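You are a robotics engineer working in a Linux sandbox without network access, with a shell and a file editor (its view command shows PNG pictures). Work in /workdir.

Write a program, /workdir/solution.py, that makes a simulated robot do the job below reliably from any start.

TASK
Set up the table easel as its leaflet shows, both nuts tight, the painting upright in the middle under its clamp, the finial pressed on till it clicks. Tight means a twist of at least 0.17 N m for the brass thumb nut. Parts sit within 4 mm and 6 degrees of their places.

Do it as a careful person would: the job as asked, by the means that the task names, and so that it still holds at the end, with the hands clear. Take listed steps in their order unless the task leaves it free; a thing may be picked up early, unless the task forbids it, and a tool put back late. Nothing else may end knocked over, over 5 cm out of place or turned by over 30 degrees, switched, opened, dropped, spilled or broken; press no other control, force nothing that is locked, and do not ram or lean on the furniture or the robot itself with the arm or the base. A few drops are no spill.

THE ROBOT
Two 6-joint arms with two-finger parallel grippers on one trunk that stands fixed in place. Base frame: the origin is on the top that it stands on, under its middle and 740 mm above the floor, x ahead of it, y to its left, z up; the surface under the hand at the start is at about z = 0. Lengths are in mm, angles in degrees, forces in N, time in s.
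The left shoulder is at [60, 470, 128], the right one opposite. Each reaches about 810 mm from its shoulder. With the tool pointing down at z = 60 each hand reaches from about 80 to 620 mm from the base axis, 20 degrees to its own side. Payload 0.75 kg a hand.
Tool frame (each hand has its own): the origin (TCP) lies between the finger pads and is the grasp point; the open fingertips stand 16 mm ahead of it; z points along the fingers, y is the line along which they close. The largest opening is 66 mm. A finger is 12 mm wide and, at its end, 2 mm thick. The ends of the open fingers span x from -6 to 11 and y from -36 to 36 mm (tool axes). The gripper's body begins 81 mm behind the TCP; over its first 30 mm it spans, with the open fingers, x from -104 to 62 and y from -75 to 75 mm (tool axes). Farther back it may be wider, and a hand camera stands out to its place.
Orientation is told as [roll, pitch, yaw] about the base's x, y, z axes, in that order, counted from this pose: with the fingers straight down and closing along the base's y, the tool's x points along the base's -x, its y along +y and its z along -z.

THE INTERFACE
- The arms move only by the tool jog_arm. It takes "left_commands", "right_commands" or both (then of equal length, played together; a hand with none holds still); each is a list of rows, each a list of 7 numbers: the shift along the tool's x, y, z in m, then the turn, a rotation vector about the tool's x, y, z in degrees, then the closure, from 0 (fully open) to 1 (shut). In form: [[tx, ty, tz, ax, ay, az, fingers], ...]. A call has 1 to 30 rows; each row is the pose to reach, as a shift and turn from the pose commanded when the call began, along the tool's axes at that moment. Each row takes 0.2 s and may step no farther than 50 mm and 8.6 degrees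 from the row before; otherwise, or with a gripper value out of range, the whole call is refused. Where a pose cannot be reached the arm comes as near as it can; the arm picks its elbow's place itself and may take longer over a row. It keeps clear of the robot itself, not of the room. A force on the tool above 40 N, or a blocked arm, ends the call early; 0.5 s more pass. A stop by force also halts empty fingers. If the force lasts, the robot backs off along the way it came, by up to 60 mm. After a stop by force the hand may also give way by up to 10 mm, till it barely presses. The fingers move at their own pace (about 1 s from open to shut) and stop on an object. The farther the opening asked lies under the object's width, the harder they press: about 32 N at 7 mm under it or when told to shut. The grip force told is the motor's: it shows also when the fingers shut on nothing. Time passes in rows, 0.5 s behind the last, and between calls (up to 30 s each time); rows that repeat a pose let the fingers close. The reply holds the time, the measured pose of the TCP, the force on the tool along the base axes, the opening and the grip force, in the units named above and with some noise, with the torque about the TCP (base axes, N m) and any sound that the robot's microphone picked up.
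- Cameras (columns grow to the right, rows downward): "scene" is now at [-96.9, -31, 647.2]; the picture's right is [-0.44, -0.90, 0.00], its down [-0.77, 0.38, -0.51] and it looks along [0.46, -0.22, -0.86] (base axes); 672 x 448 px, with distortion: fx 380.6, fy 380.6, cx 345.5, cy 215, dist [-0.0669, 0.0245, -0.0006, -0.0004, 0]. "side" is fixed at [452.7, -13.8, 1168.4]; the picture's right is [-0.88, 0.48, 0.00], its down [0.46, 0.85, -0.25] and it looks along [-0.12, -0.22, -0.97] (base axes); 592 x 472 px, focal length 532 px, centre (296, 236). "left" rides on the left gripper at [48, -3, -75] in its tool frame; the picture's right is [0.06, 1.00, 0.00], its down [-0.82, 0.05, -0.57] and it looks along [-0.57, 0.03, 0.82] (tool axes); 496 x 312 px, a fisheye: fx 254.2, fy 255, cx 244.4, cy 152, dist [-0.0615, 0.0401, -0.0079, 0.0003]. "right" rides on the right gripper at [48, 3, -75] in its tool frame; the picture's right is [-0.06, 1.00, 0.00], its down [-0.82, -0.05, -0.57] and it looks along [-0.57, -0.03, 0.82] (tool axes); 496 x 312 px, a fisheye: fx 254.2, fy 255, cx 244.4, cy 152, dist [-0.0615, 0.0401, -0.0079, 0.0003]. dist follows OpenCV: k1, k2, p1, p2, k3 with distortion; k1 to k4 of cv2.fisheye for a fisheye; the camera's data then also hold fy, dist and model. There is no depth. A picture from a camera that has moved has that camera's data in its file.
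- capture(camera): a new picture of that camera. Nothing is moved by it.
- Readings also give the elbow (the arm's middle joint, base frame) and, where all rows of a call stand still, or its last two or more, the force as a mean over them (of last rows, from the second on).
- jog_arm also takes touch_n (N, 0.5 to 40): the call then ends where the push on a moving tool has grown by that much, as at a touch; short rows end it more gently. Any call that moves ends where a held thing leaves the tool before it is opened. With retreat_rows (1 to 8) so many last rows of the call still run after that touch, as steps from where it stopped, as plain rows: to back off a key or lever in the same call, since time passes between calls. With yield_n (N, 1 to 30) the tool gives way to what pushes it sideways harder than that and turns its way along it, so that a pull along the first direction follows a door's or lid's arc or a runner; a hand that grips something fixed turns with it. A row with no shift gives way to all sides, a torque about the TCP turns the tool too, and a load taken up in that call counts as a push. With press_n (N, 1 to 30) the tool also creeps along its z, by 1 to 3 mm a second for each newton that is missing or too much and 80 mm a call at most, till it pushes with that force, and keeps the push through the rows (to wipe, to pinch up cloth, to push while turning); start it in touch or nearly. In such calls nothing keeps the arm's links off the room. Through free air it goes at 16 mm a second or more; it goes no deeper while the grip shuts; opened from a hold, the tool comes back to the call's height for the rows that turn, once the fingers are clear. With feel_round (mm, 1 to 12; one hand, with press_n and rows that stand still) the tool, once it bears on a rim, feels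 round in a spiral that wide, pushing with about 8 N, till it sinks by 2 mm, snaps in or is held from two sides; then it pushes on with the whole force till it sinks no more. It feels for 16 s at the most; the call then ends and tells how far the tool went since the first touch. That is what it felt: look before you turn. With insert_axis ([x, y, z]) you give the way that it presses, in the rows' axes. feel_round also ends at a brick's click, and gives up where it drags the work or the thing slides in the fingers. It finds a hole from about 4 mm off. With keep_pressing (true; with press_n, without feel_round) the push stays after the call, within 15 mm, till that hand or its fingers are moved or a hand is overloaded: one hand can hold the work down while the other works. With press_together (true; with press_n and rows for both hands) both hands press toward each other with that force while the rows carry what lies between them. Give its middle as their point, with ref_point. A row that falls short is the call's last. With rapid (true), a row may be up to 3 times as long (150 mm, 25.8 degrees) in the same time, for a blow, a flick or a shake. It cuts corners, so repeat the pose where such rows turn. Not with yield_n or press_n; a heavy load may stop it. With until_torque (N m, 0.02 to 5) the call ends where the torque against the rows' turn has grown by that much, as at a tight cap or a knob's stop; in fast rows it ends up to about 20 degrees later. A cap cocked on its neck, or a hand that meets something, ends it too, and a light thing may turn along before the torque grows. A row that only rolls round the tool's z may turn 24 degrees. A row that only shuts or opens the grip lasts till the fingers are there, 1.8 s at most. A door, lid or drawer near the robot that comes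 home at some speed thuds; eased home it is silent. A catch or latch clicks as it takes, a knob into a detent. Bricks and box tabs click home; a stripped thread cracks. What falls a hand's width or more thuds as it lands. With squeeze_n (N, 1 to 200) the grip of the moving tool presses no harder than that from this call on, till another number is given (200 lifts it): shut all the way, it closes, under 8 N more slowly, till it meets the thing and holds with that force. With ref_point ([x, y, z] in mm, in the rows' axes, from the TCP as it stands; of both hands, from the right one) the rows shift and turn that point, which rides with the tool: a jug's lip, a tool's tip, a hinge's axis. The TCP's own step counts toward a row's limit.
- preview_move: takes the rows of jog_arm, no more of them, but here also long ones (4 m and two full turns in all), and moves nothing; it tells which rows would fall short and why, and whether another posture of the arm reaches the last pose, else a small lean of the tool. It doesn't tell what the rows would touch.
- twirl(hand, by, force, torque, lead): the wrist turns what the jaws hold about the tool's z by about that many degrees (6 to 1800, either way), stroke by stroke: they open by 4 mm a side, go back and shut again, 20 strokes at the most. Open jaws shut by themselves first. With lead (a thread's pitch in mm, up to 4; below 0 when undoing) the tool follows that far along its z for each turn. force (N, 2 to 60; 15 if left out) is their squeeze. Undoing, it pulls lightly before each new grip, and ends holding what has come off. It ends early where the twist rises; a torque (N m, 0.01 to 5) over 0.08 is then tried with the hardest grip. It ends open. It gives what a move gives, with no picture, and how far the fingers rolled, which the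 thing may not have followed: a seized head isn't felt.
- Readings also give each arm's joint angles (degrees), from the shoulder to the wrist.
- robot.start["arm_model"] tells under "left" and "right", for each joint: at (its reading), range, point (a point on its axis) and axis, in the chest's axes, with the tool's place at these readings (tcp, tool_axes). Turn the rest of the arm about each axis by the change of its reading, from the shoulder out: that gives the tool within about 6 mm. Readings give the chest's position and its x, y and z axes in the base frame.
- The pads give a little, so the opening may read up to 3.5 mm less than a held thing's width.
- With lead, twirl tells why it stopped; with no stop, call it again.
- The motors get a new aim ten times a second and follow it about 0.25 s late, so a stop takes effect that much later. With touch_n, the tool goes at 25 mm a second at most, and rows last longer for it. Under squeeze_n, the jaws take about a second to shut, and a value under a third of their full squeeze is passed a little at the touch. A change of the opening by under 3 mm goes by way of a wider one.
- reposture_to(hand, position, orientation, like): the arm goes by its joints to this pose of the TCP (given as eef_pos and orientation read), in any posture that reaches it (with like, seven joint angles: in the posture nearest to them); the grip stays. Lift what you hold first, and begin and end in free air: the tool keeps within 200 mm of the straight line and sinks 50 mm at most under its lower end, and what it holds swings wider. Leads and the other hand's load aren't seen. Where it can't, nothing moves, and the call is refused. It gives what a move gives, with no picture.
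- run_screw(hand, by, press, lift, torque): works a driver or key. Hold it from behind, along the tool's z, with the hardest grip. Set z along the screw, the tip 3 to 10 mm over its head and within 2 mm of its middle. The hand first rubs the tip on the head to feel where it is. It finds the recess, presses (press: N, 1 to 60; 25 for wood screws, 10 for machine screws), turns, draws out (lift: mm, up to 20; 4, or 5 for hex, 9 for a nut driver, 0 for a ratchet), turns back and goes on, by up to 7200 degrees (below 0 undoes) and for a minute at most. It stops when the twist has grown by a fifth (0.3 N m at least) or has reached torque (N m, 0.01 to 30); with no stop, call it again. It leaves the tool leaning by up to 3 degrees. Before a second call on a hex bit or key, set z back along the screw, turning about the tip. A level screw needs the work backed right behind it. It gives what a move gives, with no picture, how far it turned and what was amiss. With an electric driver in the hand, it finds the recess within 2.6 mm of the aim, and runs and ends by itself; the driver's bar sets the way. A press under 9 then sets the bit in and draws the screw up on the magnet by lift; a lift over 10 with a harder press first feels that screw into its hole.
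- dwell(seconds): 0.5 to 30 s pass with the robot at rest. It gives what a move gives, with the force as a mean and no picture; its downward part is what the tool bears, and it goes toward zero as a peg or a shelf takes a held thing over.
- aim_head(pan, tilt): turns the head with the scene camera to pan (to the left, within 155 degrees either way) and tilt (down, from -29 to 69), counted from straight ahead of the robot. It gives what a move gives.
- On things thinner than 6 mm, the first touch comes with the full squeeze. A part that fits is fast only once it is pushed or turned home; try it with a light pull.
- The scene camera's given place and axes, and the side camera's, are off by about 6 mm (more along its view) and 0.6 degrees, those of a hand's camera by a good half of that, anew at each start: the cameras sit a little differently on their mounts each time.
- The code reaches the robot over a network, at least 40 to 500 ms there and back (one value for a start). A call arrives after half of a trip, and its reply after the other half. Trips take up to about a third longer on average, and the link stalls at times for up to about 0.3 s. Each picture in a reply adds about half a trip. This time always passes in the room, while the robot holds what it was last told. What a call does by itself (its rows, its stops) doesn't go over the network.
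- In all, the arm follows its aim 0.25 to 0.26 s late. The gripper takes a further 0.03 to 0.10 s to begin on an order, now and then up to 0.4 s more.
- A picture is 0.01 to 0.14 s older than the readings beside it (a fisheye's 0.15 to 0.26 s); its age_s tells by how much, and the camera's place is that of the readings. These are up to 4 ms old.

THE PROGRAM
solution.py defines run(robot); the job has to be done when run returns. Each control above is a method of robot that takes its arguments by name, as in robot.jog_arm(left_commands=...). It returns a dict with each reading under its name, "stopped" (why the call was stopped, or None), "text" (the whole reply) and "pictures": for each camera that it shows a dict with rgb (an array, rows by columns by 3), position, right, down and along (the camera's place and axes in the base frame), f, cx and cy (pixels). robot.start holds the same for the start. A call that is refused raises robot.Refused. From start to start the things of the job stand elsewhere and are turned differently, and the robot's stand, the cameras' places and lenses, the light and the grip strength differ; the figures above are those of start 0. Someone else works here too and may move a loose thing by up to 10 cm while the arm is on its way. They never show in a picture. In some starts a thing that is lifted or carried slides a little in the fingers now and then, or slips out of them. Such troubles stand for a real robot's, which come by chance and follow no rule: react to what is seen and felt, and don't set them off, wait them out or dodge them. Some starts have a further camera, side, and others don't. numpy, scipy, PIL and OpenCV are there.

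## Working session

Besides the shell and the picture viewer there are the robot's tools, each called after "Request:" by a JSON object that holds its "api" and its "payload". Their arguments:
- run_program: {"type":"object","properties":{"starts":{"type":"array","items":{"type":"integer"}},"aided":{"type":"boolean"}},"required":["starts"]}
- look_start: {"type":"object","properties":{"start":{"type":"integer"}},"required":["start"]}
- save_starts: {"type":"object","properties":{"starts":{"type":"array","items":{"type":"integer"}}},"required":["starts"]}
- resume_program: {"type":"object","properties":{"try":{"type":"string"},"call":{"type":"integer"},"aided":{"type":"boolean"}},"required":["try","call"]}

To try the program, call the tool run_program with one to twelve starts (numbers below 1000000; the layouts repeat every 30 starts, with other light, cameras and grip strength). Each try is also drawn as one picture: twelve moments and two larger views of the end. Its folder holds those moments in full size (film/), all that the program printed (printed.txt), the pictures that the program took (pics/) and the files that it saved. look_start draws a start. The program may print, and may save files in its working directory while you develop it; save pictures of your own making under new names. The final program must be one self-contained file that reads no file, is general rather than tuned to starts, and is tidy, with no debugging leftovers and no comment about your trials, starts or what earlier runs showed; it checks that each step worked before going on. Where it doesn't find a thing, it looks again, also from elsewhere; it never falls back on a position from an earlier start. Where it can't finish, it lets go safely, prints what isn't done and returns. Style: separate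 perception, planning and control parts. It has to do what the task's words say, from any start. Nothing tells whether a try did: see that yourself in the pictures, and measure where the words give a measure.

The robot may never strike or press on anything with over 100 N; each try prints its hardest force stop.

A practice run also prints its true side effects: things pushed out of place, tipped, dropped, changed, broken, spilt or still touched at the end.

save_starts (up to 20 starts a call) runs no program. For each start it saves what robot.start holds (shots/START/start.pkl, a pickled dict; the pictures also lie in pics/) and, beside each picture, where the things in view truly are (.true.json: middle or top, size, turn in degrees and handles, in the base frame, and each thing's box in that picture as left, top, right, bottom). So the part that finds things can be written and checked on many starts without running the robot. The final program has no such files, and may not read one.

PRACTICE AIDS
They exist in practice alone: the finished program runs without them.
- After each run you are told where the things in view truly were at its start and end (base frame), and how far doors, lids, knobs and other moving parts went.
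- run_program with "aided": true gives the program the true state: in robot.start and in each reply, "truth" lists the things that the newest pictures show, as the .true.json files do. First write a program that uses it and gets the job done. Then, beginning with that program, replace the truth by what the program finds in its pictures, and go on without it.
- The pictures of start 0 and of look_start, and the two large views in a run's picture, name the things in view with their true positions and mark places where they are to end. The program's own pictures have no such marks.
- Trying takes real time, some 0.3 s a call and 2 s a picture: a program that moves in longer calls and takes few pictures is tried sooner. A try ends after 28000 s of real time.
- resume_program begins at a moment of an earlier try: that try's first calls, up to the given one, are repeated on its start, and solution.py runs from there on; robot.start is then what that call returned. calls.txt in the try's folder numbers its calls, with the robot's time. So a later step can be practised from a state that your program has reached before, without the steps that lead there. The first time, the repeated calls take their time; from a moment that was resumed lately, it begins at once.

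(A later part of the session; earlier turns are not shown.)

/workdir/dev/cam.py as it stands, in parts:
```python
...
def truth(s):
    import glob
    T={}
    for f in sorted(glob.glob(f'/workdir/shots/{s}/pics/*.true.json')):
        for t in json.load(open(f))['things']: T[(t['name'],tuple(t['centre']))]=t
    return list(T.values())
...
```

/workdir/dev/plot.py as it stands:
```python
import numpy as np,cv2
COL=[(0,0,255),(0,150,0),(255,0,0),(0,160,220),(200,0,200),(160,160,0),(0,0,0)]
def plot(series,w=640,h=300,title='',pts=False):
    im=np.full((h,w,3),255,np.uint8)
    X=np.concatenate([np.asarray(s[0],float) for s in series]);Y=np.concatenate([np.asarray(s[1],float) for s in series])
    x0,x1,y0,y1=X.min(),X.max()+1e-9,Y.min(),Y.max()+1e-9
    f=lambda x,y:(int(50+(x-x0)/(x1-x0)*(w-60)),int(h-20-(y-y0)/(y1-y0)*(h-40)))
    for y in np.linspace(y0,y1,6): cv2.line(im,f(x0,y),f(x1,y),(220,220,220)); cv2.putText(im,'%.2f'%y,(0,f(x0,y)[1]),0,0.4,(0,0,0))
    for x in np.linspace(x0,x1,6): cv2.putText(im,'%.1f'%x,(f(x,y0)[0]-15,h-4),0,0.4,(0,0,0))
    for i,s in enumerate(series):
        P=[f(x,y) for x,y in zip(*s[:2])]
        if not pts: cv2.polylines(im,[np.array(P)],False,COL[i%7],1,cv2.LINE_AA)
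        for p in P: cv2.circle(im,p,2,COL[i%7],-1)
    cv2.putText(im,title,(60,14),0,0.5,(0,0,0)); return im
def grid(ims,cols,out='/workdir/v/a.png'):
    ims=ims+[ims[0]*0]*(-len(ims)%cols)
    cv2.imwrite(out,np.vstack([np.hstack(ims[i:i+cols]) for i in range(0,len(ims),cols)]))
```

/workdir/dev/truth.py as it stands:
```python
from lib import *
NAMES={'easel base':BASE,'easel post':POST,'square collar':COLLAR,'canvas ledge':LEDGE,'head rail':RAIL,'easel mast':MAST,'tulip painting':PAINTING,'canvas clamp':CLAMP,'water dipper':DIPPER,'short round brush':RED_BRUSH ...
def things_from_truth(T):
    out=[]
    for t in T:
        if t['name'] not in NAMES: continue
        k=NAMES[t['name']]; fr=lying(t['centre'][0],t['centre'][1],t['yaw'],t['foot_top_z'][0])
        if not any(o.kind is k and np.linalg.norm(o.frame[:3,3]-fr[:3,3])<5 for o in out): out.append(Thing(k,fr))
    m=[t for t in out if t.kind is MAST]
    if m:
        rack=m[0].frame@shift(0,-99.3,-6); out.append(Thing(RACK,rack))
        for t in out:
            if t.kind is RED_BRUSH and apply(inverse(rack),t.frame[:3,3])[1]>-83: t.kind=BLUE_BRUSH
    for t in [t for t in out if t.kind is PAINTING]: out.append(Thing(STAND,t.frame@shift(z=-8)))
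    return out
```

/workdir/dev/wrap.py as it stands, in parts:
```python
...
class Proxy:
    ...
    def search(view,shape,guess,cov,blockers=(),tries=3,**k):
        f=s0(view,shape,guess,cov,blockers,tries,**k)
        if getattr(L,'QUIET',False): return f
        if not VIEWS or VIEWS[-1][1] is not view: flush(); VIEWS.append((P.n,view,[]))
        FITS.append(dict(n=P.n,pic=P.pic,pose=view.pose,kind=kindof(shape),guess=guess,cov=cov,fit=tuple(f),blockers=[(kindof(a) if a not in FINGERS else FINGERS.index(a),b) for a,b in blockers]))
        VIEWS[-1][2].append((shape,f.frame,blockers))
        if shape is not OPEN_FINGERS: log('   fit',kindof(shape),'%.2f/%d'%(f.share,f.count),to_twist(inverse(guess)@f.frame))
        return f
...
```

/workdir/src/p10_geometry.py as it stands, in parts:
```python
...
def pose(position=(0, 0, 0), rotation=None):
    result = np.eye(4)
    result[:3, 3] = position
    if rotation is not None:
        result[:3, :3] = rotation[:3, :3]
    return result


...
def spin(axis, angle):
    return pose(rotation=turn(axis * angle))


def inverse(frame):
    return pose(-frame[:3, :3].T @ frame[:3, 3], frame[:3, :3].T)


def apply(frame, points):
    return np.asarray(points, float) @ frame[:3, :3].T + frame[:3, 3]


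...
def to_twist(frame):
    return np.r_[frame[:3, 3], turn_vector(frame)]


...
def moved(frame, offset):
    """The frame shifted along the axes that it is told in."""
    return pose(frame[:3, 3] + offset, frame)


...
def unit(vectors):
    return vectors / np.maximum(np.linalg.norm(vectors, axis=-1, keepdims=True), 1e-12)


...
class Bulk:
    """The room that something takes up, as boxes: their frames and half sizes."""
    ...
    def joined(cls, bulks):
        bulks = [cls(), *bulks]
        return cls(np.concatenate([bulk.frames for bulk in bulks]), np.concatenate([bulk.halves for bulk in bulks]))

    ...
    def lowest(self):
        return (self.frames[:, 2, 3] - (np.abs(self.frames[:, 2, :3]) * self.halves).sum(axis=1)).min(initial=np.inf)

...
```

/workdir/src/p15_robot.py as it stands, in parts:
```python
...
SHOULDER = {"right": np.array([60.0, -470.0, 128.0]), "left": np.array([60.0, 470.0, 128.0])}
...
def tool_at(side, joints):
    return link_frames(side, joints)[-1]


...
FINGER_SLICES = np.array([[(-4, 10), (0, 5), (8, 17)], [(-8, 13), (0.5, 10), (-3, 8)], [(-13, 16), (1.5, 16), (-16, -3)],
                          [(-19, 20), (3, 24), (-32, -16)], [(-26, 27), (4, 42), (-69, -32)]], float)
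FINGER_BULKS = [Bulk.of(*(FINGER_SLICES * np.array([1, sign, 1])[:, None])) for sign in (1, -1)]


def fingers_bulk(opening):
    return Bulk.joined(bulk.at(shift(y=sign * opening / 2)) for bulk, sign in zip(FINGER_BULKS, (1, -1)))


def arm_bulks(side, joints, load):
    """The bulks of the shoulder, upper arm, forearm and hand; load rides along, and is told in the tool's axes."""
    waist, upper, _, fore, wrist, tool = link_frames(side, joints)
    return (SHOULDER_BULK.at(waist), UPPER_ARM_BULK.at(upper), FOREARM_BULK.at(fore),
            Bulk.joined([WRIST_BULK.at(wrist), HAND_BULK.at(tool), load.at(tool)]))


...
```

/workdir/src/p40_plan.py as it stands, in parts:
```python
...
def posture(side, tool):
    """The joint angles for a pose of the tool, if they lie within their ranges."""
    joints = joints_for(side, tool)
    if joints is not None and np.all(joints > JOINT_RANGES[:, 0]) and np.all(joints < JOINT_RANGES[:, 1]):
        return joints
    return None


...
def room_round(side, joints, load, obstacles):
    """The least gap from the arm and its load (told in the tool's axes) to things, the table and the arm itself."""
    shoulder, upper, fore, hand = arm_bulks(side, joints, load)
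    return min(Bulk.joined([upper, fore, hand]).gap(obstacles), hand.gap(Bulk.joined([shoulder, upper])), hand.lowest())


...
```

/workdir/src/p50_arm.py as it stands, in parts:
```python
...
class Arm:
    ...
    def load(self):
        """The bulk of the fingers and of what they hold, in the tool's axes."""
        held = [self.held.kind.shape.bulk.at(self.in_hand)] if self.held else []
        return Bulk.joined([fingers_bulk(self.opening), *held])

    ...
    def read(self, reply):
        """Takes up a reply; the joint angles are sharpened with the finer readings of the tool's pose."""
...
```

Request:
{"api": "resume_program", "payload": {"try": "018_start2", "call": 18}}

```text
start 2: the program ran to its end; ended at 131 s after 501 calls; force stops 0; side effects: none; picture: runs/023_start2/film.png
truly, at the start (base frame, mm): easel base middle [261.0, -224.0, 28.0], turned -84.0 degrees; easel post middle [338.0, -398.0, 84.0], turned -89.0 degrees; square collar middle [351.0, -59.0, 11.0], turned -111.0 degrees; easel post middle [393.0, -397.0, 84.0], turned -89.0 degrees; square collar middle [303.0, -51.0, 11.0], turned -103.0 degrees; canvas ledge middle [162.0, 0.0, 8.0], turned -109.0 degrees; head rail middle [275.0, 50.0, 7.0], turned -83.0 degrees; easel mast middle [448.0, -395.0, 106.0], turned -89.0 degrees; tulip painting middle [453.0, -41.0, 83.0], turned -78.0 degrees; canvas clamp middle [363.0, 103.0, 10.0], turned -79.0 degrees; water dipper middle [496.0, -494.0, 19.0], turned -119.0 degrees; short round brush middle [243.0, -400.0, 70.0], turned -89.0 degrees; short round brush middle [288.0, -399.0, 70.0], turned -89.0 degrees; brass thumb nut middle [216.0, -469.0, 7.0], turned -22.0 degrees; brass thumb nut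 middle [279.0, -510.0, 7.0], turned 2.0 degrees; wooden finial middle [386.0, -476.0, 11.0], turned 21.0 degrees
truly, at the end (base frame, mm): easel base middle [261.0, -224.0, 28.0], turned -84.0 degrees; easel post middle [338.0, -398.0, 84.0], turned -89.0 degrees; square collar middle [351.0, -59.0, 11.0], turned -111.0 degrees; easel post middle [393.0, -397.0, 84.0], turned -89.0 degrees; square collar middle [303.0, -51.0, 11.0], turned -103.0 degrees; canvas ledge middle [162.0, 0.0, 8.0], turned -109.0 degrees; head rail middle [275.0, 50.0, 7.0], turned -83.0 degrees; easel mast middle [448.0, -395.0, 106.0], turned -89.0 degrees; tulip painting middle [453.0, -41.0, 83.0], turned -78.0 degrees; canvas clamp middle [363.0, 103.0, 10.0], turned -79.0 degrees; water dipper middle [496.0, -494.0, 19.0], turned -119.0 degrees; short round brush middle [243.0, -400.0, 70.0], turned -89.0 degrees; short round brush middle [288.0, -399.0, 70.0], turned -89.0 degrees; brass thumb nut middle [216.0, -469.0, 7.0], turned -22.0 degrees; brass thumb nut middle [279.0, -510.0, 7.0], turned 2.0 degrees; wooden finial middle [386.0, -476.0, 11.0], turned 21.0 degrees
dict_keys(['stopped', 'text', 'right hand would fall short', 'pictures'])
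```

```bash
cd /workdir && cat runs/023_start2/printed.txt | head; python3 - <<'EOF'
import sys,re; sys.path.insert(0,'dev')
from lib import *
O=pickle.load(open('runs/023_start2/prev.pkl','rb'))
c=collections.Counter(re.sub(r'-?[\d.]+','#',t)[:330] for q,t in O)
for k,v in c.most_common(8): print(v,k)
EOF
```

```text
dict_keys(['stopped', 'text', 'right hand would fall short', 'pictures'])
296 every row is in reach
76 right hand would fall short: row # (row #: the arm would meet the robot's body; short by # mm and # degrees; no clear posture reaches the last pose from here)
66 right hand would fall short: row # (row #: the arm would meet the robot's body; short by # mm and # degrees; no clear posture reaches the last pose from here; it does with the tool turned by [#, #, #] degrees about the base axes)
23 right hand would fall short: row #, # (row #: the arm would meet the robot's body; short by # mm and # degrees; no clear posture reaches the last pose from here)
21 right hand would fall short: row #, #, #, # (row #: joint # at its end (# is at the shoulder); short by # mm and # degrees; another posture of the arm reaches the last pose)
7 right hand would fall short: row #, #, #, # (row #: joint # at its end (# is at the shoulder); short by # mm and # degrees; no clear posture reaches the last pose from here)
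4 right hand would fall short: row #, #, #, # (row #: joint # at its end (# is at the shoulder); short by # mm and # degrees; no clear posture reaches the last pose from here; it does with the tool turned by [#, #, #] degrees about the base axes)
2 right hand would fall short: row #, #, # (row #: joint # at its end (# is at the shoulder); short by # mm and # degrees; another posture of the arm reaches the last pose)
```

```bash
cd /workdir && cat > dev/t_self.py <<'EOF'
import sys,re; sys.path.insert(0,'dev')
from lib import *
O=[(q,'body' in t) for q,t in pickle.load(open('runs/023_start2/prev.pkl','rb')) if 'body' in t or 'every row' in t]
S=SHOULDER['right']; ped=PEDESTAL_BULK.at(pose(S))
y=np.array([b for q,b in O]); T=np.array([tool_at('right',q) for q,b in O])
g=np.array([room_round('right',q,fingers_bulk(33),ped) for q,b in O])
print('gap hist'); 
for a in range(-5,60,5): m=(g>=a)&(g<a+5); print(a,m.sum(),y[m].sum(),end=' | ')
# capsule model: points along the tool axis vs a vertical segment / sphere
from scipy.optimize import minimize
def d(par):
    z0,z1,t0,t1,x=par[:5]
    P=np.array([T[:,:3,3]+T[:,:3,2]*t for t in np.linspace(t0,t1,15)])
    return np.hypot(np.hypot(P[...,0]-S[0]-x,P[...,1]-S[1]),P[...,2]-np.clip(P[...,2],z0,z1)).min(0)
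def err(D):
    o=np.argsort(D); e=np.cumsum(~y[o])+(y.sum()-np.cumsum(y[o])); return e.min(),D[o][e.argmin()]
R=[]
for z0,z1,t0,t1 in itertools.product((0,),(0,20,40,60,80,128),(-200,-120,-80),(-80,-40,0,16)):
    R.append((*err(d((z0,z1,t0,t1,0))),z0,z1,t0,t1))
print(); print(len(y),y.sum()); print(*sorted(R)[:5],sep='\n')
EOF
python3 dev/t_self.py
```

```text
gap hist
-5 12 11 | 0 156 66 | 5 1 1 | 10 15 14 | 15 21 16 | 20 76 16 | 25 13 5 | 30 11 2 | 35 13 2 | 40 11 1 | 45 12 0 | 50 40 0 | 55 4 0 | 
461 165
(np.int64(29), np.float64(182.48994647297707), 0, 40, -200, -80)
(np.int64(29), np.float64(182.48994647297707), 0, 40, -120, -80)
(np.int64(30), np.float64(182.48994647297707), 0, 40, -80, -80)
(np.int64(31), np.float64(171.83077502171093), 0, 60, -200, -80)
(np.int64(32), np.float64(171.83077502171093), 0, 60, -120, -80)
```

```bash
cd /workdir && cat >> dev/t_self.py <<'EOF'
import matplotlib; matplotlib.use('Agg')
EOF
sed -i '$d' dev/t_self.py; cat >> dev/t_self.py <<'EOF'
Q=np.array([q for q,b in O]); r=np.hypot(T[:,0,3]-S[0],T[:,1,3]-S[1]); 
def model(p):
    z1,k=p[:2]; out=[]
    for x,t,rad in p[2:].reshape(-1,3):
        P=T[:,:3,3]+T[:,:3,2]*t+T[:,:3,0]*x
        dx,dy=P[:,0]-S[0],P[:,1]-S[1]; h=np.hypot(dx,dy)
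        out.append(np.hypot(np.maximum(h-k,0),P[:,2]-np.clip(P[:,2],0,z1))-rad)
    return np.min(out,axis=0)
from scipy.optimize import differential_evolution
f=lambda p:np.mean(np.logaddexp(0,np.where(y,1,-1)*model(p)/2))
res=differential_evolution(f,[(0,160),(0,100)]+[(-110,60),(-220,20),(20,200)]*3,maxiter=300,popsize=10,seed=0,tol=1e-3)
m=model(res.x); print(res.x.round(),res.fun,((m<0)!=y).sum())
for i in np.nonzero((m<0)!=y)[0][:25]: print(y[i],round(m[i]),Q[i].round(),round(r[i]),T[i,2,3].round(),round(g[i]))
EOF
python3 dev/t_self.py | tail -27
```

```text
(np.int64(32), np.float64(171.83077502171093), 0, 60, -120, -80)
[  82.   96.   -6.  -46.   68. -102. -205.  100.   -5. -105.   82.] 0.17714950701884788 30
True 2 [ 84. -20. 155.   0.  45. -68.] 166 20.0 3
True 6 [-35. -10. 153.  34.  52.  47.] 181 20.0 3
False -3 [   2.  -23.  158.  -17.   34. -126.] 192 20.0 3
False -9 [ -14.   -7.  143.    6.   71. -171.] 139 40.0 20
True 11 [   1.  -11.  147.   25.   64. -142.] 171 40.0 20
False -3 [-14. -22. 156.   0.  46.  -3.] 158 20.0 3
True 4 [-13. -20. 154.  -0.  45.  71.] 169 20.0 3
True 1 [ 74.  -5. 139. -11.  85. -12.] 132 70.0 25
True 1 [ 13.  -7. 150.  33.  68.  31.] 162 40.0 24
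True 17 [ 28.  -3. 137.  15.  84.  17.] 152 70.0 45
True 4 [ 31. -14. 142.  12.  77.  20.] 142 70.0 39
True 3 [ 96. -41. 148.  -6.  86. -23.] 90 110.0 19
False -2 [ 57. -20. 155.  -0.  45. 153.] 167 20.0 3
False -3 [  9. -43. 158. -11.  53.  41.] 157 70.0 37
False -7 [ 66.  -4. 146.  -2.  66.  -3.] 130 20.0 3
True 1 [ 85. -24. 154. -19.  53. 107.] 166 40.0 21
False -6 [ 55.  -8. 144.   2.  72.   3.] 131 40.0 23
False -3 [ 29. -36. 161.   3.  40.  -9.] 170 40.0 21
True 11 [  20.  -13.  156.   42.   44. -119.] 202 20.0 0
True 1 [114.  -6. 148. -19.  62. -25.] 149 20.0 3
False -1 [  -8.  -20.  154.    0.   45. -162.] 168 20.0 3
False -1 [ 79. -22. 156.   0.  46. -17.] 159 20.0 3
True 3 [ 68. -13. 156.  41.  46.  59.] 196 20.0 3
False -10 [ 25.  -5. 146.   0.  66.   0.] 127 20.0 3
False -13 [ 58.  -5. 147. -11.  65. 165.] 138 20.0 0
```

```bash
cd /workdir && python3 - <<'EOF'
import sys,re; sys.path.insert(0,'dev')
from lib import *
O=[(q,'body' in t,t) for q,t in pickle.load(open('runs/023_start2/prev.pkl','rb')) if 'body' in t or 'every row' in t]
S=SHOULDER['right']; ped=PEDESTAL_BULK.at(pose(S)); y=np.array([o[1] for o in O]); F=[]
for q,b,t in O:
    sh,up,fo,hand=arm_bulks('right',q,Bulk()); fi=fingers_bulk(33).at(tool_at('right',q))
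    F.append([hand.gap(ped),hand.gap(sh),hand.gap(up),fi.gap(ped)])
F=np.array(F)
best=sorted((int(((F<np.array(th)).any(1)!=y).sum()),int((~(F<np.array(th)).any(1)&y).sum()),th) for th in itertools.product(range(0,60,4),range(0,60,4),range(0,60,8),range(0,40,5)))
print(best[:4]); print([b for b in best if b[1]<=1][:3])
th=np.array(best[0][2])
for i in np.nonzero((F<th).any(1)!=y)[0][:30]: print(y[i],F[i].round(),O[i][0].round(),re.findall(r'short by [\d.]+',O[i][2]))
EOF
```

```text
[(35, 14, (20, 0, 0, 30)), (35, 14, (20, 0, 8, 30)), (35, 14, (20, 0, 16, 30)), (35, 14, (20, 0, 24, 30))]
[]
False [15. 46. 60. 60.] [ 26. -19. 156.  10.  29. 153.] []
False [60. 25. 60. 29.] [ 15. -44. 149.   0.  76. -67.] []
False [52. 60. 60. 20.] [ 19. -17. 149.   8.  62.  23.] []
False [60. 28. 60. 22.] [ -3. -43. 149.  14.  80.  62.] []
False [ 8. 38. 60. 39.] [   2.  -23.  158.  -17.   34. -126.] []
False [60. 60. 60. 28.] [ 62.  -5. 141.   8.  71.  12.] []
False [60. 53. 60. 26.] [ -14.   -7.  143.    6.   71. -171.] []
True [48. 60. 60. 34.] [   1.  -11.  147.   25.   64. -142.] ['short by 4.0']
True [60. 44. 60. 30.] [106. -28. 150. -15.  65. -61.] ['short by 7.0']
True [24. 51. 60. 30.] [ 13.  -7. 150.  33.  68.  31.] ['short by 23.0']
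True [60. 60. 60. 45.] [ 28.  -3. 137.  15.  84.  17.] ['short by 4.0']
False [60. 33. 60. 21.] [ 21. -40. 148. -10.  84. 143.] []
False [21. 60. 60. 25.] [ 68. -20. 154.  -0.  45. 125.] []
False [60. 44. 60. 28.] [ -25.  -33.  144.    7.   82. -152.] []
True [60. 60. 60. 39.] [ 31. -14. 142.  12.  77.  20.] ['short by 15.0']
False [37. 60. 60. 28.] [ 52.  -2. 150.  42.  60.  33.] []
False [36. 33. 60. 29.] [ 57. -20. 155.  -0.  45. 153.] []
True [60. 45. 60. 30.] [ 89. -34. 152.  -0.  62.  90.] ['short by 13.0']
False [60. 60. 60. 30.] [ 67. -14. 138.  -8.  95. 169.] []
False [47. 60. 60.  7.] [ 66.  -4. 146.  -2.  66.  -3.] []
True [30. 54. 60. 31.] [ 85. -24. 154. -19.  53. 107.] ['short by 4.0']
False [60. 30. 58. 30.] [ 50. -27. 149. -27.  88. 143.] []
False [60. 60. 60. 23.] [ 55.  -8. 144.   2.  72.   3.] []
True [35. 60. 60. 40.] [  20.  -13.  156.   42.   44. -119.] ['short by 6.0']
False [60. 36. 60. 28.] [ 22. -32. 147. -18.  87. 143.] []
True [32. 60. 60. 33.] [ 68. -13. 156.  41.  46.  59.] ['short by 7.0']
True [21. 53. 60. 34.] [ 88. -30. 163.  12.  34. -37.] ['short by 14.0']
False [46. 60. 60.  9.] [ 25.  -5. 146.   0.  66.   0.] []
False [42. 47. 60. 17.] [ 58.  -5. 147. -11.  65. 165.] []
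True [23. 52. 60. 42.] [ 66. -13. 163. -71.  40. 133.] ['short by 3.0']
```

```bash
cd /workdir && cat > dev/t_self.py <<'EOF'
import sys,re; sys.path.insert(0,'dev')
from lib import *
from scipy.optimize import differential_evolution
O=[(q,'body' in t,t) for q,t in pickle.load(open('runs/023_start2/prev.pkl','rb')) if 'body' in t or 'every row' in t]
S=SHOULDER['right']; y=np.array([o[1] for o in O]); T=np.array([tool_at('right',o[0]) for o in O]); T[:,:2,3]-=S[:2]
sh=np.array([float((re.findall(r'short by ([\d.]+)',o[2]) or [0])[0]) for o in O])
def model(p,mode):
    z1,k=p[:2]; out=[]
    for x,w,t,rad in p[2:].reshape(-1,4):
      for s in (1,-1):
        P=T[:,:3,3]+T[:,:3,2]*t+T[:,:3,0]*x+T[:,:3,1]*w*s
        h=np.hypot(P[:,0],P[:,1]) if mode==0 else np.maximum(abs(P[:,0]),abs(P[:,1]))
        out.append(np.hypot(np.maximum(h-k,0),P[:,2]-np.clip(P[:,2],0,z1))-rad)
    return np.min(out,axis=0)
for mode in (0,1):
  f=lambda p:np.mean(np.logaddexp(0,np.where(y,1,-1)*model(p,mode)/1.5))
  res=differential_evolution(f,[(0,160),(0,110)]+[(-110,60),(0,90),(-160,20),(5,170)]*3,maxiter=500,popsize=8,seed=1,tol=1e-3)
  m=model(res.x,mode); print(res.x.round(),res.fun,((m<0)!=y).sum(),np.sort(m[y])[-6:].round(),np.sort(m[~y])[:6].round())
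EOF
time python3 dev/t_self.py
```

```text
[  61.   70.    1.   24.  -88.   95.  -72.    4. -158.   94.    0.   36.  -19.   66.] 0.07838035901777189 10 [0. 0. 3. 3. 3. 9.] [-8. -7. -5. -1.  0.  0.]
[  47.   43.  -50.   24. -115.  103.   -2.   56.    2.   62.   36.   61.  -63.   67.] 0.3139843309038177 34 [ 9.  9. 11. 12. 13. 20.] [-19. -15. -12. -12.  -9.  -7.]
real	1m4.509s
user	1m5.087s
sys	0m0.304s
```

```bash
cd /workdir && python3 - <<'EOF'
p='src/p15_robot.py'; s=open(p).read()
s=s.replace('''def fingers_bulk(''','''GUARD_BALLS = np.array([(1, 24, -88, 95), (1, -24, -88, 95), (-72, 0, -158, 94), (0, 36, -19, 66), (0, -36, -19, 66)], float)


def guard_gap(side, tool):
    """How far the hand is from the zone round its pedestal that the robot itself keeps it out of."""
    centres = apply(tool, GUARD_BALLS[:, :3])
    beside = np.linalg.norm(centres[:, :2] - SHOULDER[side][:2], axis=1) - 70
    return np.min(np.hypot(np.maximum(beside, 0), np.maximum(centres[:, 2] - 61, 0)) - GUARD_BALLS[:, 3])


def fingers_bulk(''',1).replace('''FINGER_BULKS = [Bulk.of(*(FINGER_SLICES * np.array([1, sign, 1])[:, None])) for sign in (1, -1)]


GUARD''','''FINGER_BULKS = [Bulk.of(*(FINGER_SLICES * np.array([1, sign, 1])[:, None])) for sign in (1, -1)]
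GUARD''')
open(p,'w').write(s)
p='src/p40_plan.py'; s=open(p).read()
s=s.replace('''    return min(Bulk.joined([upper, fore, hand]).gap(obstacles), hand.gap(Bulk.joined([shoulder, upper])), hand.lowest())''','''    return min(Bulk.joined([upper, fore, hand]).gap(obstacles), hand.gap(Bulk.joined([shoulder, upper])), hand.lowest(),
               guard_gap(side, tool_at(side, joints)))''')
open(p,'w').write(s)
EOF
cat dev/t_plan.py; python3 - <<'EOF'
import sys; sys.path.insert(0,'/workdir/dev')
import cam as C, numpy as np
print(sorted((round(np.hypot(t['centre'][0]-60,t['centre'][1]+470)),s,t['name'][-3:]) for s in range(30) for t in {round(t['centre'][0]/5):t for t in C.truth(s) if t['name'][-3:] in('nut','ial','ush')}.values())[:24])
EOF
```

```text
import sys,time; sys.path.insert(0,'/workdir/dev')
from lib import *
from truth import things_from_truth
for s in map(int,sys.argv[1:]) if len(sys.argv)>1 else range(30):
    things=things_from_truth(C.truth(s)); base=[t for t in things if t.kind is BASE][0]; base.step=BASE_STEP; easel={'base':base}; out=[]; t0=time.time()
    for st in STEPS:
        seat=seat_for(st,easel); best=None
        for th in [t for t in things if t.kind is st.kind and t.step is None]:
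            obs=Bulk.joined([FIXTURES,Bulk.of([(-600,900),(-900,-592 if s%30 in (10,13,14,16,17,23,24,28) else -640),(0,1200)])]+[t.bulk for t in things if t is not th])
            for side in SIDES:
                p=plan_transfer(side,th,st,seat,obs)
                if best is None or p.cost<best[0].cost: best=(p,th,obs)
                if p.cost<11: break
        if best is None: out.append('?'); th=Thing(st.kind,seat); things.append(th)
        else:
            p,th,obs=best
            if p.grasp is None:
                r=min((plan_relay(side,th,st,seat,obs) for side in SIDES),key=lambda r:r[0].cost)
                out.append('%s:NONE'%st.kind.name[:3] if r[1] is None else '%s:RELAY-%s%.1f(%d,%d)'%(st.kind.name[:3],r[0].side[0],r[0].cost,*r[1][:2,3]))
            else:
                like,rel=choose_seating(p.side,st,seat,inverse(p.grasp.tool),p.grasp.width,obs).label
                g=p.grasp.tool; tilt=np.degrees(np.arctan2(g[2,0],-g[2,2]))
                if p.cost>4.5 and (st.kind not in (COLLAR,LEDGE) or p.cost>8) or p.side=='left': out.append('%s%s:%.1f/%d%s'%(st.kind.name[:3],'(L)'*(p.side=='left'),p.cost,round(tilt),'+%d'%rel if rel else ''))
        th.frame,th.step=seat,st; easel[st.name]=th
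    print(s,' '.join(out),'%.0fs'%(time.time()-t0),flush=True)
[(115, 1, 'nut'), (116, 13, 'nut'), (119, 19, 'nut'), (121, 5, 'nut'), (121, 26, 'nut'), (123, 6, 'nut'), (126, 9, 'nut'), (126, 17, 'ush'), (127, 16, 'nut'), (129, 24, 'nut'), (130, 8, 'nut'), (130, 18, 'nut'), (131, 17, 'nut'), (131, 24, 'ush'), (131, 25, 'nut'), (133, 10, 'ush'), (133, 19, 'nut'), (134, 3, 'nut'), (135, 7, 'nut'), (136, 20, 'nut'), (137, 21, 'nut'), (138, 12, 'nut'), (138, 29, 'ush'), (142, 11, 'nut')]
```

```bash
cd /workdir && (python3 dev/t_plan.py 1 13 19 5 26 6 9 17 > v/p1.txt 2>&1 & python3 dev/t_plan.py 2 16 24 8 18 25 10 3 > v/p2.txt 2>&1; wait); cat v/p1.txt v/p2.txt
```

```text
1 nut:NONE cla:RELAY-l2.3(240,0) 8s
13 col:NONE nut:NONE cla:RELAY-l2.7(240,60) 6s
19 nut:RELAY-r3.7(150,-120) nut:NONE pai(L):5.3/75 7s
5 nut:NONE cla:RELAY-l2.4(240,0) 9s
26 nut:NONE cla:RELAY-l2.7(210,30) 8s
6 nut:NONE cla:RELAY-l2.6(300,0) 10s
9 nut:RELAY-r4.9(180,-90) pai:NONE cla:4.6/28 6s
17 nut:NONE pai:4.5/30 cla:8.3/28 red:5.2/45 5s
2 nut:RELAY-r3.9(150,-60) cla:6.8/28 8s
16 col:8.8/28+50 nut:RELAY-r4.5(390,-480) cla:RELAY-l2.7(240,30) 9s
24 nut:RELAY-r4.7(150,-60) cla:RELAY-l2.9(240,60) 10s
8 nut:RELAY-r4.1(150,-120) pai:5.5/75 7s
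18 nut:RELAY-r4.6(150,-150) pai(L):5.3/75 cla:RELAY-l2.8(240,30) 10s
25 nut:RELAY-r4.3(150,-90) 7s
10 mas:4.8/45 pai:5.1/75 cla:RELAY-l3.6(240,90) 9s
3 nut:RELAY-r3.8(150,-90) mas:4.8/45 cla:4.5/-28 7s
```

```bash
cd /workdir && cat > solution.py <<'EOF'
import sys,re; sys.path.insert(0,'/workdir/dev')
import wrap as W
from lib import *
def run(robot):
    job=W.load(robot,'/workdir/runs/018_start2/ck_0.pkl'); arm=job.arms['right']; rng=np.random.default_rng(0); out=[]
    job.go(arm,posture('right',pose((300,-470,250),POINTING_DOWN)))
    while len(out)<700:
        yaw=rng.uniform(-25,70); tilt=rng.choice([0,15,-15,28,-28,-40,-40,40,-50,-55]); u=np.array([np.cos(np.radians(yaw)),np.sin(np.radians(yaw)),0])
        R=spin(Z,rng.uniform(0,360))@POINTING_DOWN@spin(Y,tilt); z=rng.choice([17,17,17,30,50,80,110]); cl=rng.choice([0.2,0.4,0.4,0.66,1.0])
        if R[:3,2]@u>0.1 or HAND_BULK.at(pose((0,0,z),R)).lowest()<0: continue
        qs=[posture('right',pose(SHOULDER['right']*(1,1,0)+r*u+z*Z,R)) for r in np.arange(230,95,-10)]
        qs=list(itertools.takewhile(lambda q:q is not None,qs))
        if len(qs)<7: continue
        q0=arm.reading; q=qs[0]; pre=[q0+(q-q0)*f for f in np.arange(1,8)/8]
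        rows=[[*map(float,t[:3]/1000),*map(float,t[3:]),float(cl)] for t in (to_twist(inverse(arm.aim)@tool_at('right',x)) for x in pre+qs)]
        try: txt=robot.preview_move(right_commands=rows)['text']
        except robot.Refused as e: txt='REF '+str(e)
        out.append((qs,cl,txt))
    pickle.dump(out,open('prev.pkl','wb'))
EOF
```

```text
(no output)
```

Request:
{"api": "resume_program", "payload": {"try": "018_start2", "call": 18}}

```text
start 2: the program ran to its end; ended at 171 s after 701 calls; force stops 0; side effects: none; picture: runs/024_start2/film.png
truly, at the start (base frame, mm): easel base middle [261.0, -224.0, 28.0], turned -84.0 degrees; easel post middle [338.0, -398.0, 84.0], turned -89.0 degrees; square collar middle [351.0, -59.0, 11.0], turned -111.0 degrees; easel post middle [393.0, -397.0, 84.0], turned -89.0 degrees; square collar middle [303.0, -51.0, 11.0], turned -103.0 degrees; canvas ledge middle [162.0, 0.0, 8.0], turned -109.0 degrees; head rail middle [275.0, 50.0, 7.0], turned -83.0 degrees; easel mast middle [448.0, -395.0, 106.0], turned -89.0 degrees; tulip painting middle [453.0, -41.0, 83.0], turned -78.0 degrees; canvas clamp middle [363.0, 103.0, 10.0], turned -79.0 degrees; water dipper middle [496.0, -494.0, 19.0], turned -119.0 degrees; short round brush middle [243.0, -400.0, 70.0], turned -89.0 degrees; short round brush middle [288.0, -399.0, 70.0], turned -89.0 degrees; brass thumb nut middle [216.0, -469.0, 7.0], turned -22.0 degrees; brass thumb nut middle [279.0, -510.0, 7.0], turned 2.0 degrees; wooden finial middle [386.0, -476.0, 11.0], turned 21.0 degrees
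truly, at the end (base frame, mm): easel base middle [261.0, -224.0, 28.0], turned -84.0 degrees; easel post middle [338.0, -398.0, 84.0], turned -89.0 degrees; square collar middle [351.0, -59.0, 11.0], turned -111.0 degrees; easel post middle [393.0, -397.0, 84.0], turned -89.0 degrees; square collar middle [303.0, -51.0, 11.0], turned -103.0 degrees; canvas ledge middle [162.0, 0.0, 8.0], turned -109.0 degrees; head rail middle [275.0, 50.0, 7.0], turned -83.0 degrees; easel mast middle [448.0, -395.0, 106.0], turned -89.0 degrees; tulip painting middle [453.0, -41.0, 83.0], turned -78.0 degrees; canvas clamp middle [363.0, 103.0, 10.0], turned -79.0 degrees; water dipper middle [496.0, -494.0, 19.0], turned -119.0 degrees; short round brush middle [243.0, -400.0, 70.0], turned -89.0 degrees; short round brush middle [288.0, -399.0, 70.0], turned -89.0 degrees; brass thumb nut middle [216.0, -469.0, 7.0], turned -22.0 degrees; brass thumb nut middle [279.0, -510.0, 7.0], turned 2.0 degrees; wooden finial middle [386.0, -476.0, 11.0], turned 21.0 degrees
```

```bash
cd /workdir && cat > dev/t_self.py <<'EOF'
import sys,re; sys.path.insert(0,'dev')
from lib import *
O=pickle.load(open('runs/024_start2/prev.pkl','rb')); S=SHOULDER['right']; B=[]
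for qs,cl,t in O:
    m=re.search(r"row (\d+): the arm would meet the robot's body; short by ([\d.]+) mm",t)
    if m and int(m[1])>8:
        i=int(m[1])-8; T=tool_at('right',qs[i]); u=unit((T[:3,3]-S)*(1,1,0)); B.append((moved(T,u*float(m[2])),cl,float(m[2])))
print(len(O),len(B),collections.Counter(b[2] for b in B).most_common(12)); print(O[0][2][:200])
T=np.array([b[0] for b in B]); T[:,:2,3]-=S[:2]; cl=np.array([b[1] for b in B])
r=np.hypot(T[:,0,3],T[:,1,3]); u=T[:,:2,3]/r[:,None]; tilt=np.degrees(np.arctan2(T[:,2,0],-T[:,2,2])).round(); az=np.degrees(np.arcsin(abs((T[:,:2,1]*u).sum(1))))
for tl in sorted(set(tilt)):
    m=(tilt==tl)&(T[:,2,3]<20)&(az<50); print(tl,sorted((int(a),float(c),int(x)) for a,c,x in zip(az[m],cl[m],r[m]))[:14])
EOF
python3 dev/t_self.py
```

```text
700 592 [(4.0, 71), (9.0, 67), (5.0, 65), (11.0, 65), (8.0, 65), (6.0, 59), (10.0, 52), (12.0, 51), (7.0, 51), (13.0, 28), (3.0, 12), (14.0, 6)]
right hand would fall short: row 14, 15, 16, 17, 18, 19, 20, 21 (row 14: the arm would meet the robot's body; short by 4.0 mm and 0.0 degrees; no clear posture reaches the last pose from here)
-55.0 []
-50.0 [(41, 1.0, 140), (42, 0.2, 144), (42, 0.4, 139), (47, 0.2, 143), (47, 1.0, 146)]
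-40.0 [(32, 0.4, 138), (39, 0.4, 144), (40, 0.2, 138), (42, 0.4, 143), (44, 0.4, 149), (45, 0.4, 134), (45, 0.66, 141), (46, 0.4, 140), (49, 0.2, 152)]
-28.0 [(26, 0.4, 130), (30, 0.4, 135), (36, 0.4, 143), (43, 0.4, 151), (45, 0.66, 151), (46, 0.4, 157), (48, 0.2, 149), (49, 0.66, 151)]
-15.0 [(20, 0.66, 138), (26, 0.2, 146), (34, 1.0, 145)]
-0.0 [(0, 0.4, 136), (4, 0.4, 136), (4, 0.66, 137), (5, 0.4, 138), (10, 0.2, 137), (11, 0.2, 163), (11, 0.4, 142), (11, 0.66, 146), (13, 0.4, 148), (14, 0.2, 141), (18, 0.66, 152), (21, 0.66, 157), (24, 0.4, 159), (28, 1.0, 155)]
15.0 [(4, 0.4, 129), (6, 0.4, 121), (6, 1.0, 129), (19, 0.4, 134), (20, 0.2, 138), (25, 0.4, 141), (26, 0.2, 147), (26, 0.4, 142), (30, 0.4, 149), (35, 0.2, 153), (43, 0.2, 163), (44, 0.66, 161), (46, 0.4, 164), (48, 1.0, 162)]
28.0 [(3, 0.2, 115), (3, 0.4, 115), (8, 0.4, 119), (18, 0.2, 131), (18, 0.4, 133), (19, 0.66, 124), (21, 0.4, 131), (28, 0.66, 137), (31, 1.0, 139), (34, 0.4, 141), (34, 0.4, 143), (37, 0.4, 143), (42, 0.4, 151), (43, 1.0, 151)]
40.0 [(1, 1.0, 114), (7, 0.2, 114), (9, 1.0, 124), (12, 0.4, 124), (16, 0.4, 128), (16, 0.66, 117), (19, 0.2, 129), (21, 0.2, 131), (22, 0.4, 125), (25, 0.4, 134), (28, 1.0, 135), (32, 0.66, 142), (36, 0.2, 142), (39, 0.4, 143)]
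```

```bash
cd /workdir && sed -i '/^print(len(O)/d; /^for tl in/,$d' dev/t_self.py && cat >> dev/t_self.py <<'EOF'
def model(p):
    z1,k=p[:2]; out=[]
    for x,w,t,rad in p[2:].reshape(-1,4):
      for s in (1,-1):
        P=T[:,:3,3]+T[:,:3,2]*t+T[:,:3,0]*x+T[:,:3,1]*w*s
        out.append(np.hypot(np.maximum(np.hypot(P[:,0],P[:,1])-k,0),np.maximum(P[:,2]-z1,0))-rad)
    return np.min(out,axis=0)
rng=np.random.default_rng(0); R=[]
for i in range(40):
    p0=np.array([61,70, 1,24,-88,95, -72,0,-158,94, 0,36,-19,66, 0,36,0,50.])+rng.normal(size=18)*12
    f=least_squares(model,p0,loss='cauchy',f_scale=2); R.append((f.cost,f.x))
for c,p in sorted(R,key=lambda r:r[0])[:4]:
    m=model(p); k=(T[:,2,3]<20)&(az<25)&(tilt>10); print(round(c),p.round().astype(int).tolist(),np.percentile(m,[2,10,50,90,98]).round(1),np.percentile(m[k],[0,10,50,90,100]).round(1))
EOF
python3 dev/t_self.py
```

```text
0 [107, 145, 17, 51, -59, 0, -45, 95, 64, 0, -48, 81, -46, -26, 10, 32, 5, 0] [-0. -0. -0. -0.  0.] [-0. -0. -0. -0. -0.]
0 [124, 141, 9, 20, -145, 35, -50, -78, 22, 0, 18, 41, -29, 0, 15, 56, 69, 0] [-0. -0. -0.  0.  0.] [0. 0. 0. 0. 0.]
1373 [75, 95, -13, 30, -126, 88, 52, 68, -84, 26, 1, 27, 5, 30, 0, 38, -27, 43] [-11.8  -6.5  -0.1   4.6   7.9] [-15.9 -12.1  -6.7  -0.7   0.5]
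1402 [77, 97, 18, 53, -104, 54, -20, -53, -113, 61, 0, 37, -28, 42, 1, 27, 5, 29] [-11.8  -6.2  -0.1   4.7   8.2] [-16.1 -12.3  -6.9  -0.9   0. ]
```

```bash
cd /workdir && sed -i '/^rng=np/,$d' dev/t_self.py && cat >> dev/t_self.py <<'EOF'
p=np.array([75, 95, -13, 30, -126, 88, 52, 68, -84, 26, 1, 27, 5, 30, 0, 38, -27, 43.]); m=model(p); d=np.degrees(np.arctan2(T[:,1,3],T[:,0,3]))
for a in range(-25,70,8):
    k=(d>=a)&(d<a+8); print(a,k.sum(),np.percentile(m[k],[10,50,90]).round(1),end=' | ')
print()
k=(T[:,2,3]<20)&(az<14)&(tilt>=0); print(*[(int(a),int(b),int(c),float(e),int(f)) for a,b,c,e,f in sorted(zip(tilt[k],az[k],d[k],cl[k],r[k]))])
EOF
python3 dev/t_self.py
```

```text
-25 54 [-4.9  0.5  5.6] | -17 46 [-5.4  1.   3.5] | -9 58 [-4.6  0.1  4.6] | -1 39 [-5.1 -1.4  1.9] | 7 48 [-6.3 -0.2  2.7] | 15 66 [-7.1  0.   3.9] | 23 57 [-5.   0.4  4.9] | 31 66 [-2.4  0.   4. ] | 39 43 [-4.4  0.1  7.4] | 47 40 [-7.3 -0.   5. ] | 55 42 [-11.5  -2.5   1.6] | 63 33 [-11.9  -4.5   0.9] | 
(0, 0, 31, 0.4, 136) (0, 4, -10, 0.66, 137) (0, 4, -10, 0.4, 136) (0, 5, 8, 0.4, 138) (0, 10, 65, 0.2, 137) (0, 11, 5, 0.2, 163) (0, 11, 23, 0.66, 146) (0, 11, 39, 0.4, 142) (0, 13, -3, 0.4, 148) (15, 4, -5, 0.4, 129) (15, 6, 57, 0.4, 121) (15, 6, 64, 1.0, 129) (28, 3, 65, 0.4, 115) (28, 3, 27, 0.2, 115) (28, 8, 28, 0.4, 119) (40, 1, 67, 1.0, 114) (40, 7, -8, 0.2, 114) (40, 9, -17, 1.0, 124) (40, 12, 11, 0.4, 124)
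```

```bash
cd /workdir && sed -i '/^p=np.array/,$d' dev/t_self.py && cat >> dev/t_self.py <<'EOF'
k=(T[:,2,3]<20)&(az<22)&(tilt>=0); rng=np.random.default_rng(0); R=[]
def res(p):
    m=model(p); return np.where(m>0,3*m,np.where(k,2,0.35)*m)
lo=np.array([0,60]+[-110,0,-170,25]*4); hi=np.array([130,100]+[60,80,20,120]*4)
for i in range(60):
    p0=np.clip(np.array([61,80, 1,24,-88,80, -72,0,-130,70, 0,36,-19,50, 0,30,5,40.])+rng.normal(size=18)*14,lo+1,hi-1)
    f=least_squares(res,p0,loss='soft_l1',f_scale=8,bounds=(lo,hi)); R.append((f.cost,f.x))
for c,p in sorted(R,key=lambda r:r[0])[:3]:
    m=model(p.round()); print(round(c),p.round().astype(int).tolist(),np.percentile(m,[2,10,50,90,98,100]).round(1),np.percentile(m[k],[0,10,50,90,100]).round(1))
EOF
python3 dev/t_self.py
```

```text
4351 [79, 99, -25, 48, -135, 81, -6, 37, -51, 47, 16, 56, -50, 30, 2, 38, 4, 29] [-16.3 -11.9  -4.6  -0.    2.6   5. ] [-18.7 -12.7  -6.5   0.5   1. ]
4603 [78, 98, 28, 70, -73, 25, -24, 53, -94, 51, 2, 35, 12, 25, 0, 40, -30, 43] [-15.4 -11.1  -4.5   0.4   2.6   5.8] [-18.9 -12.4  -6.2   0.2   2.1]
4787 [74, 95, 59, 67, -92, 35, 1, 36, 4, 33, -26, 45, -150, 100, -1, 44, -44, 49] [-16.6 -12.1  -4.8   0.3   3.3   5.4] [-18.  -12.3  -6.1   0.    1.1]
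```

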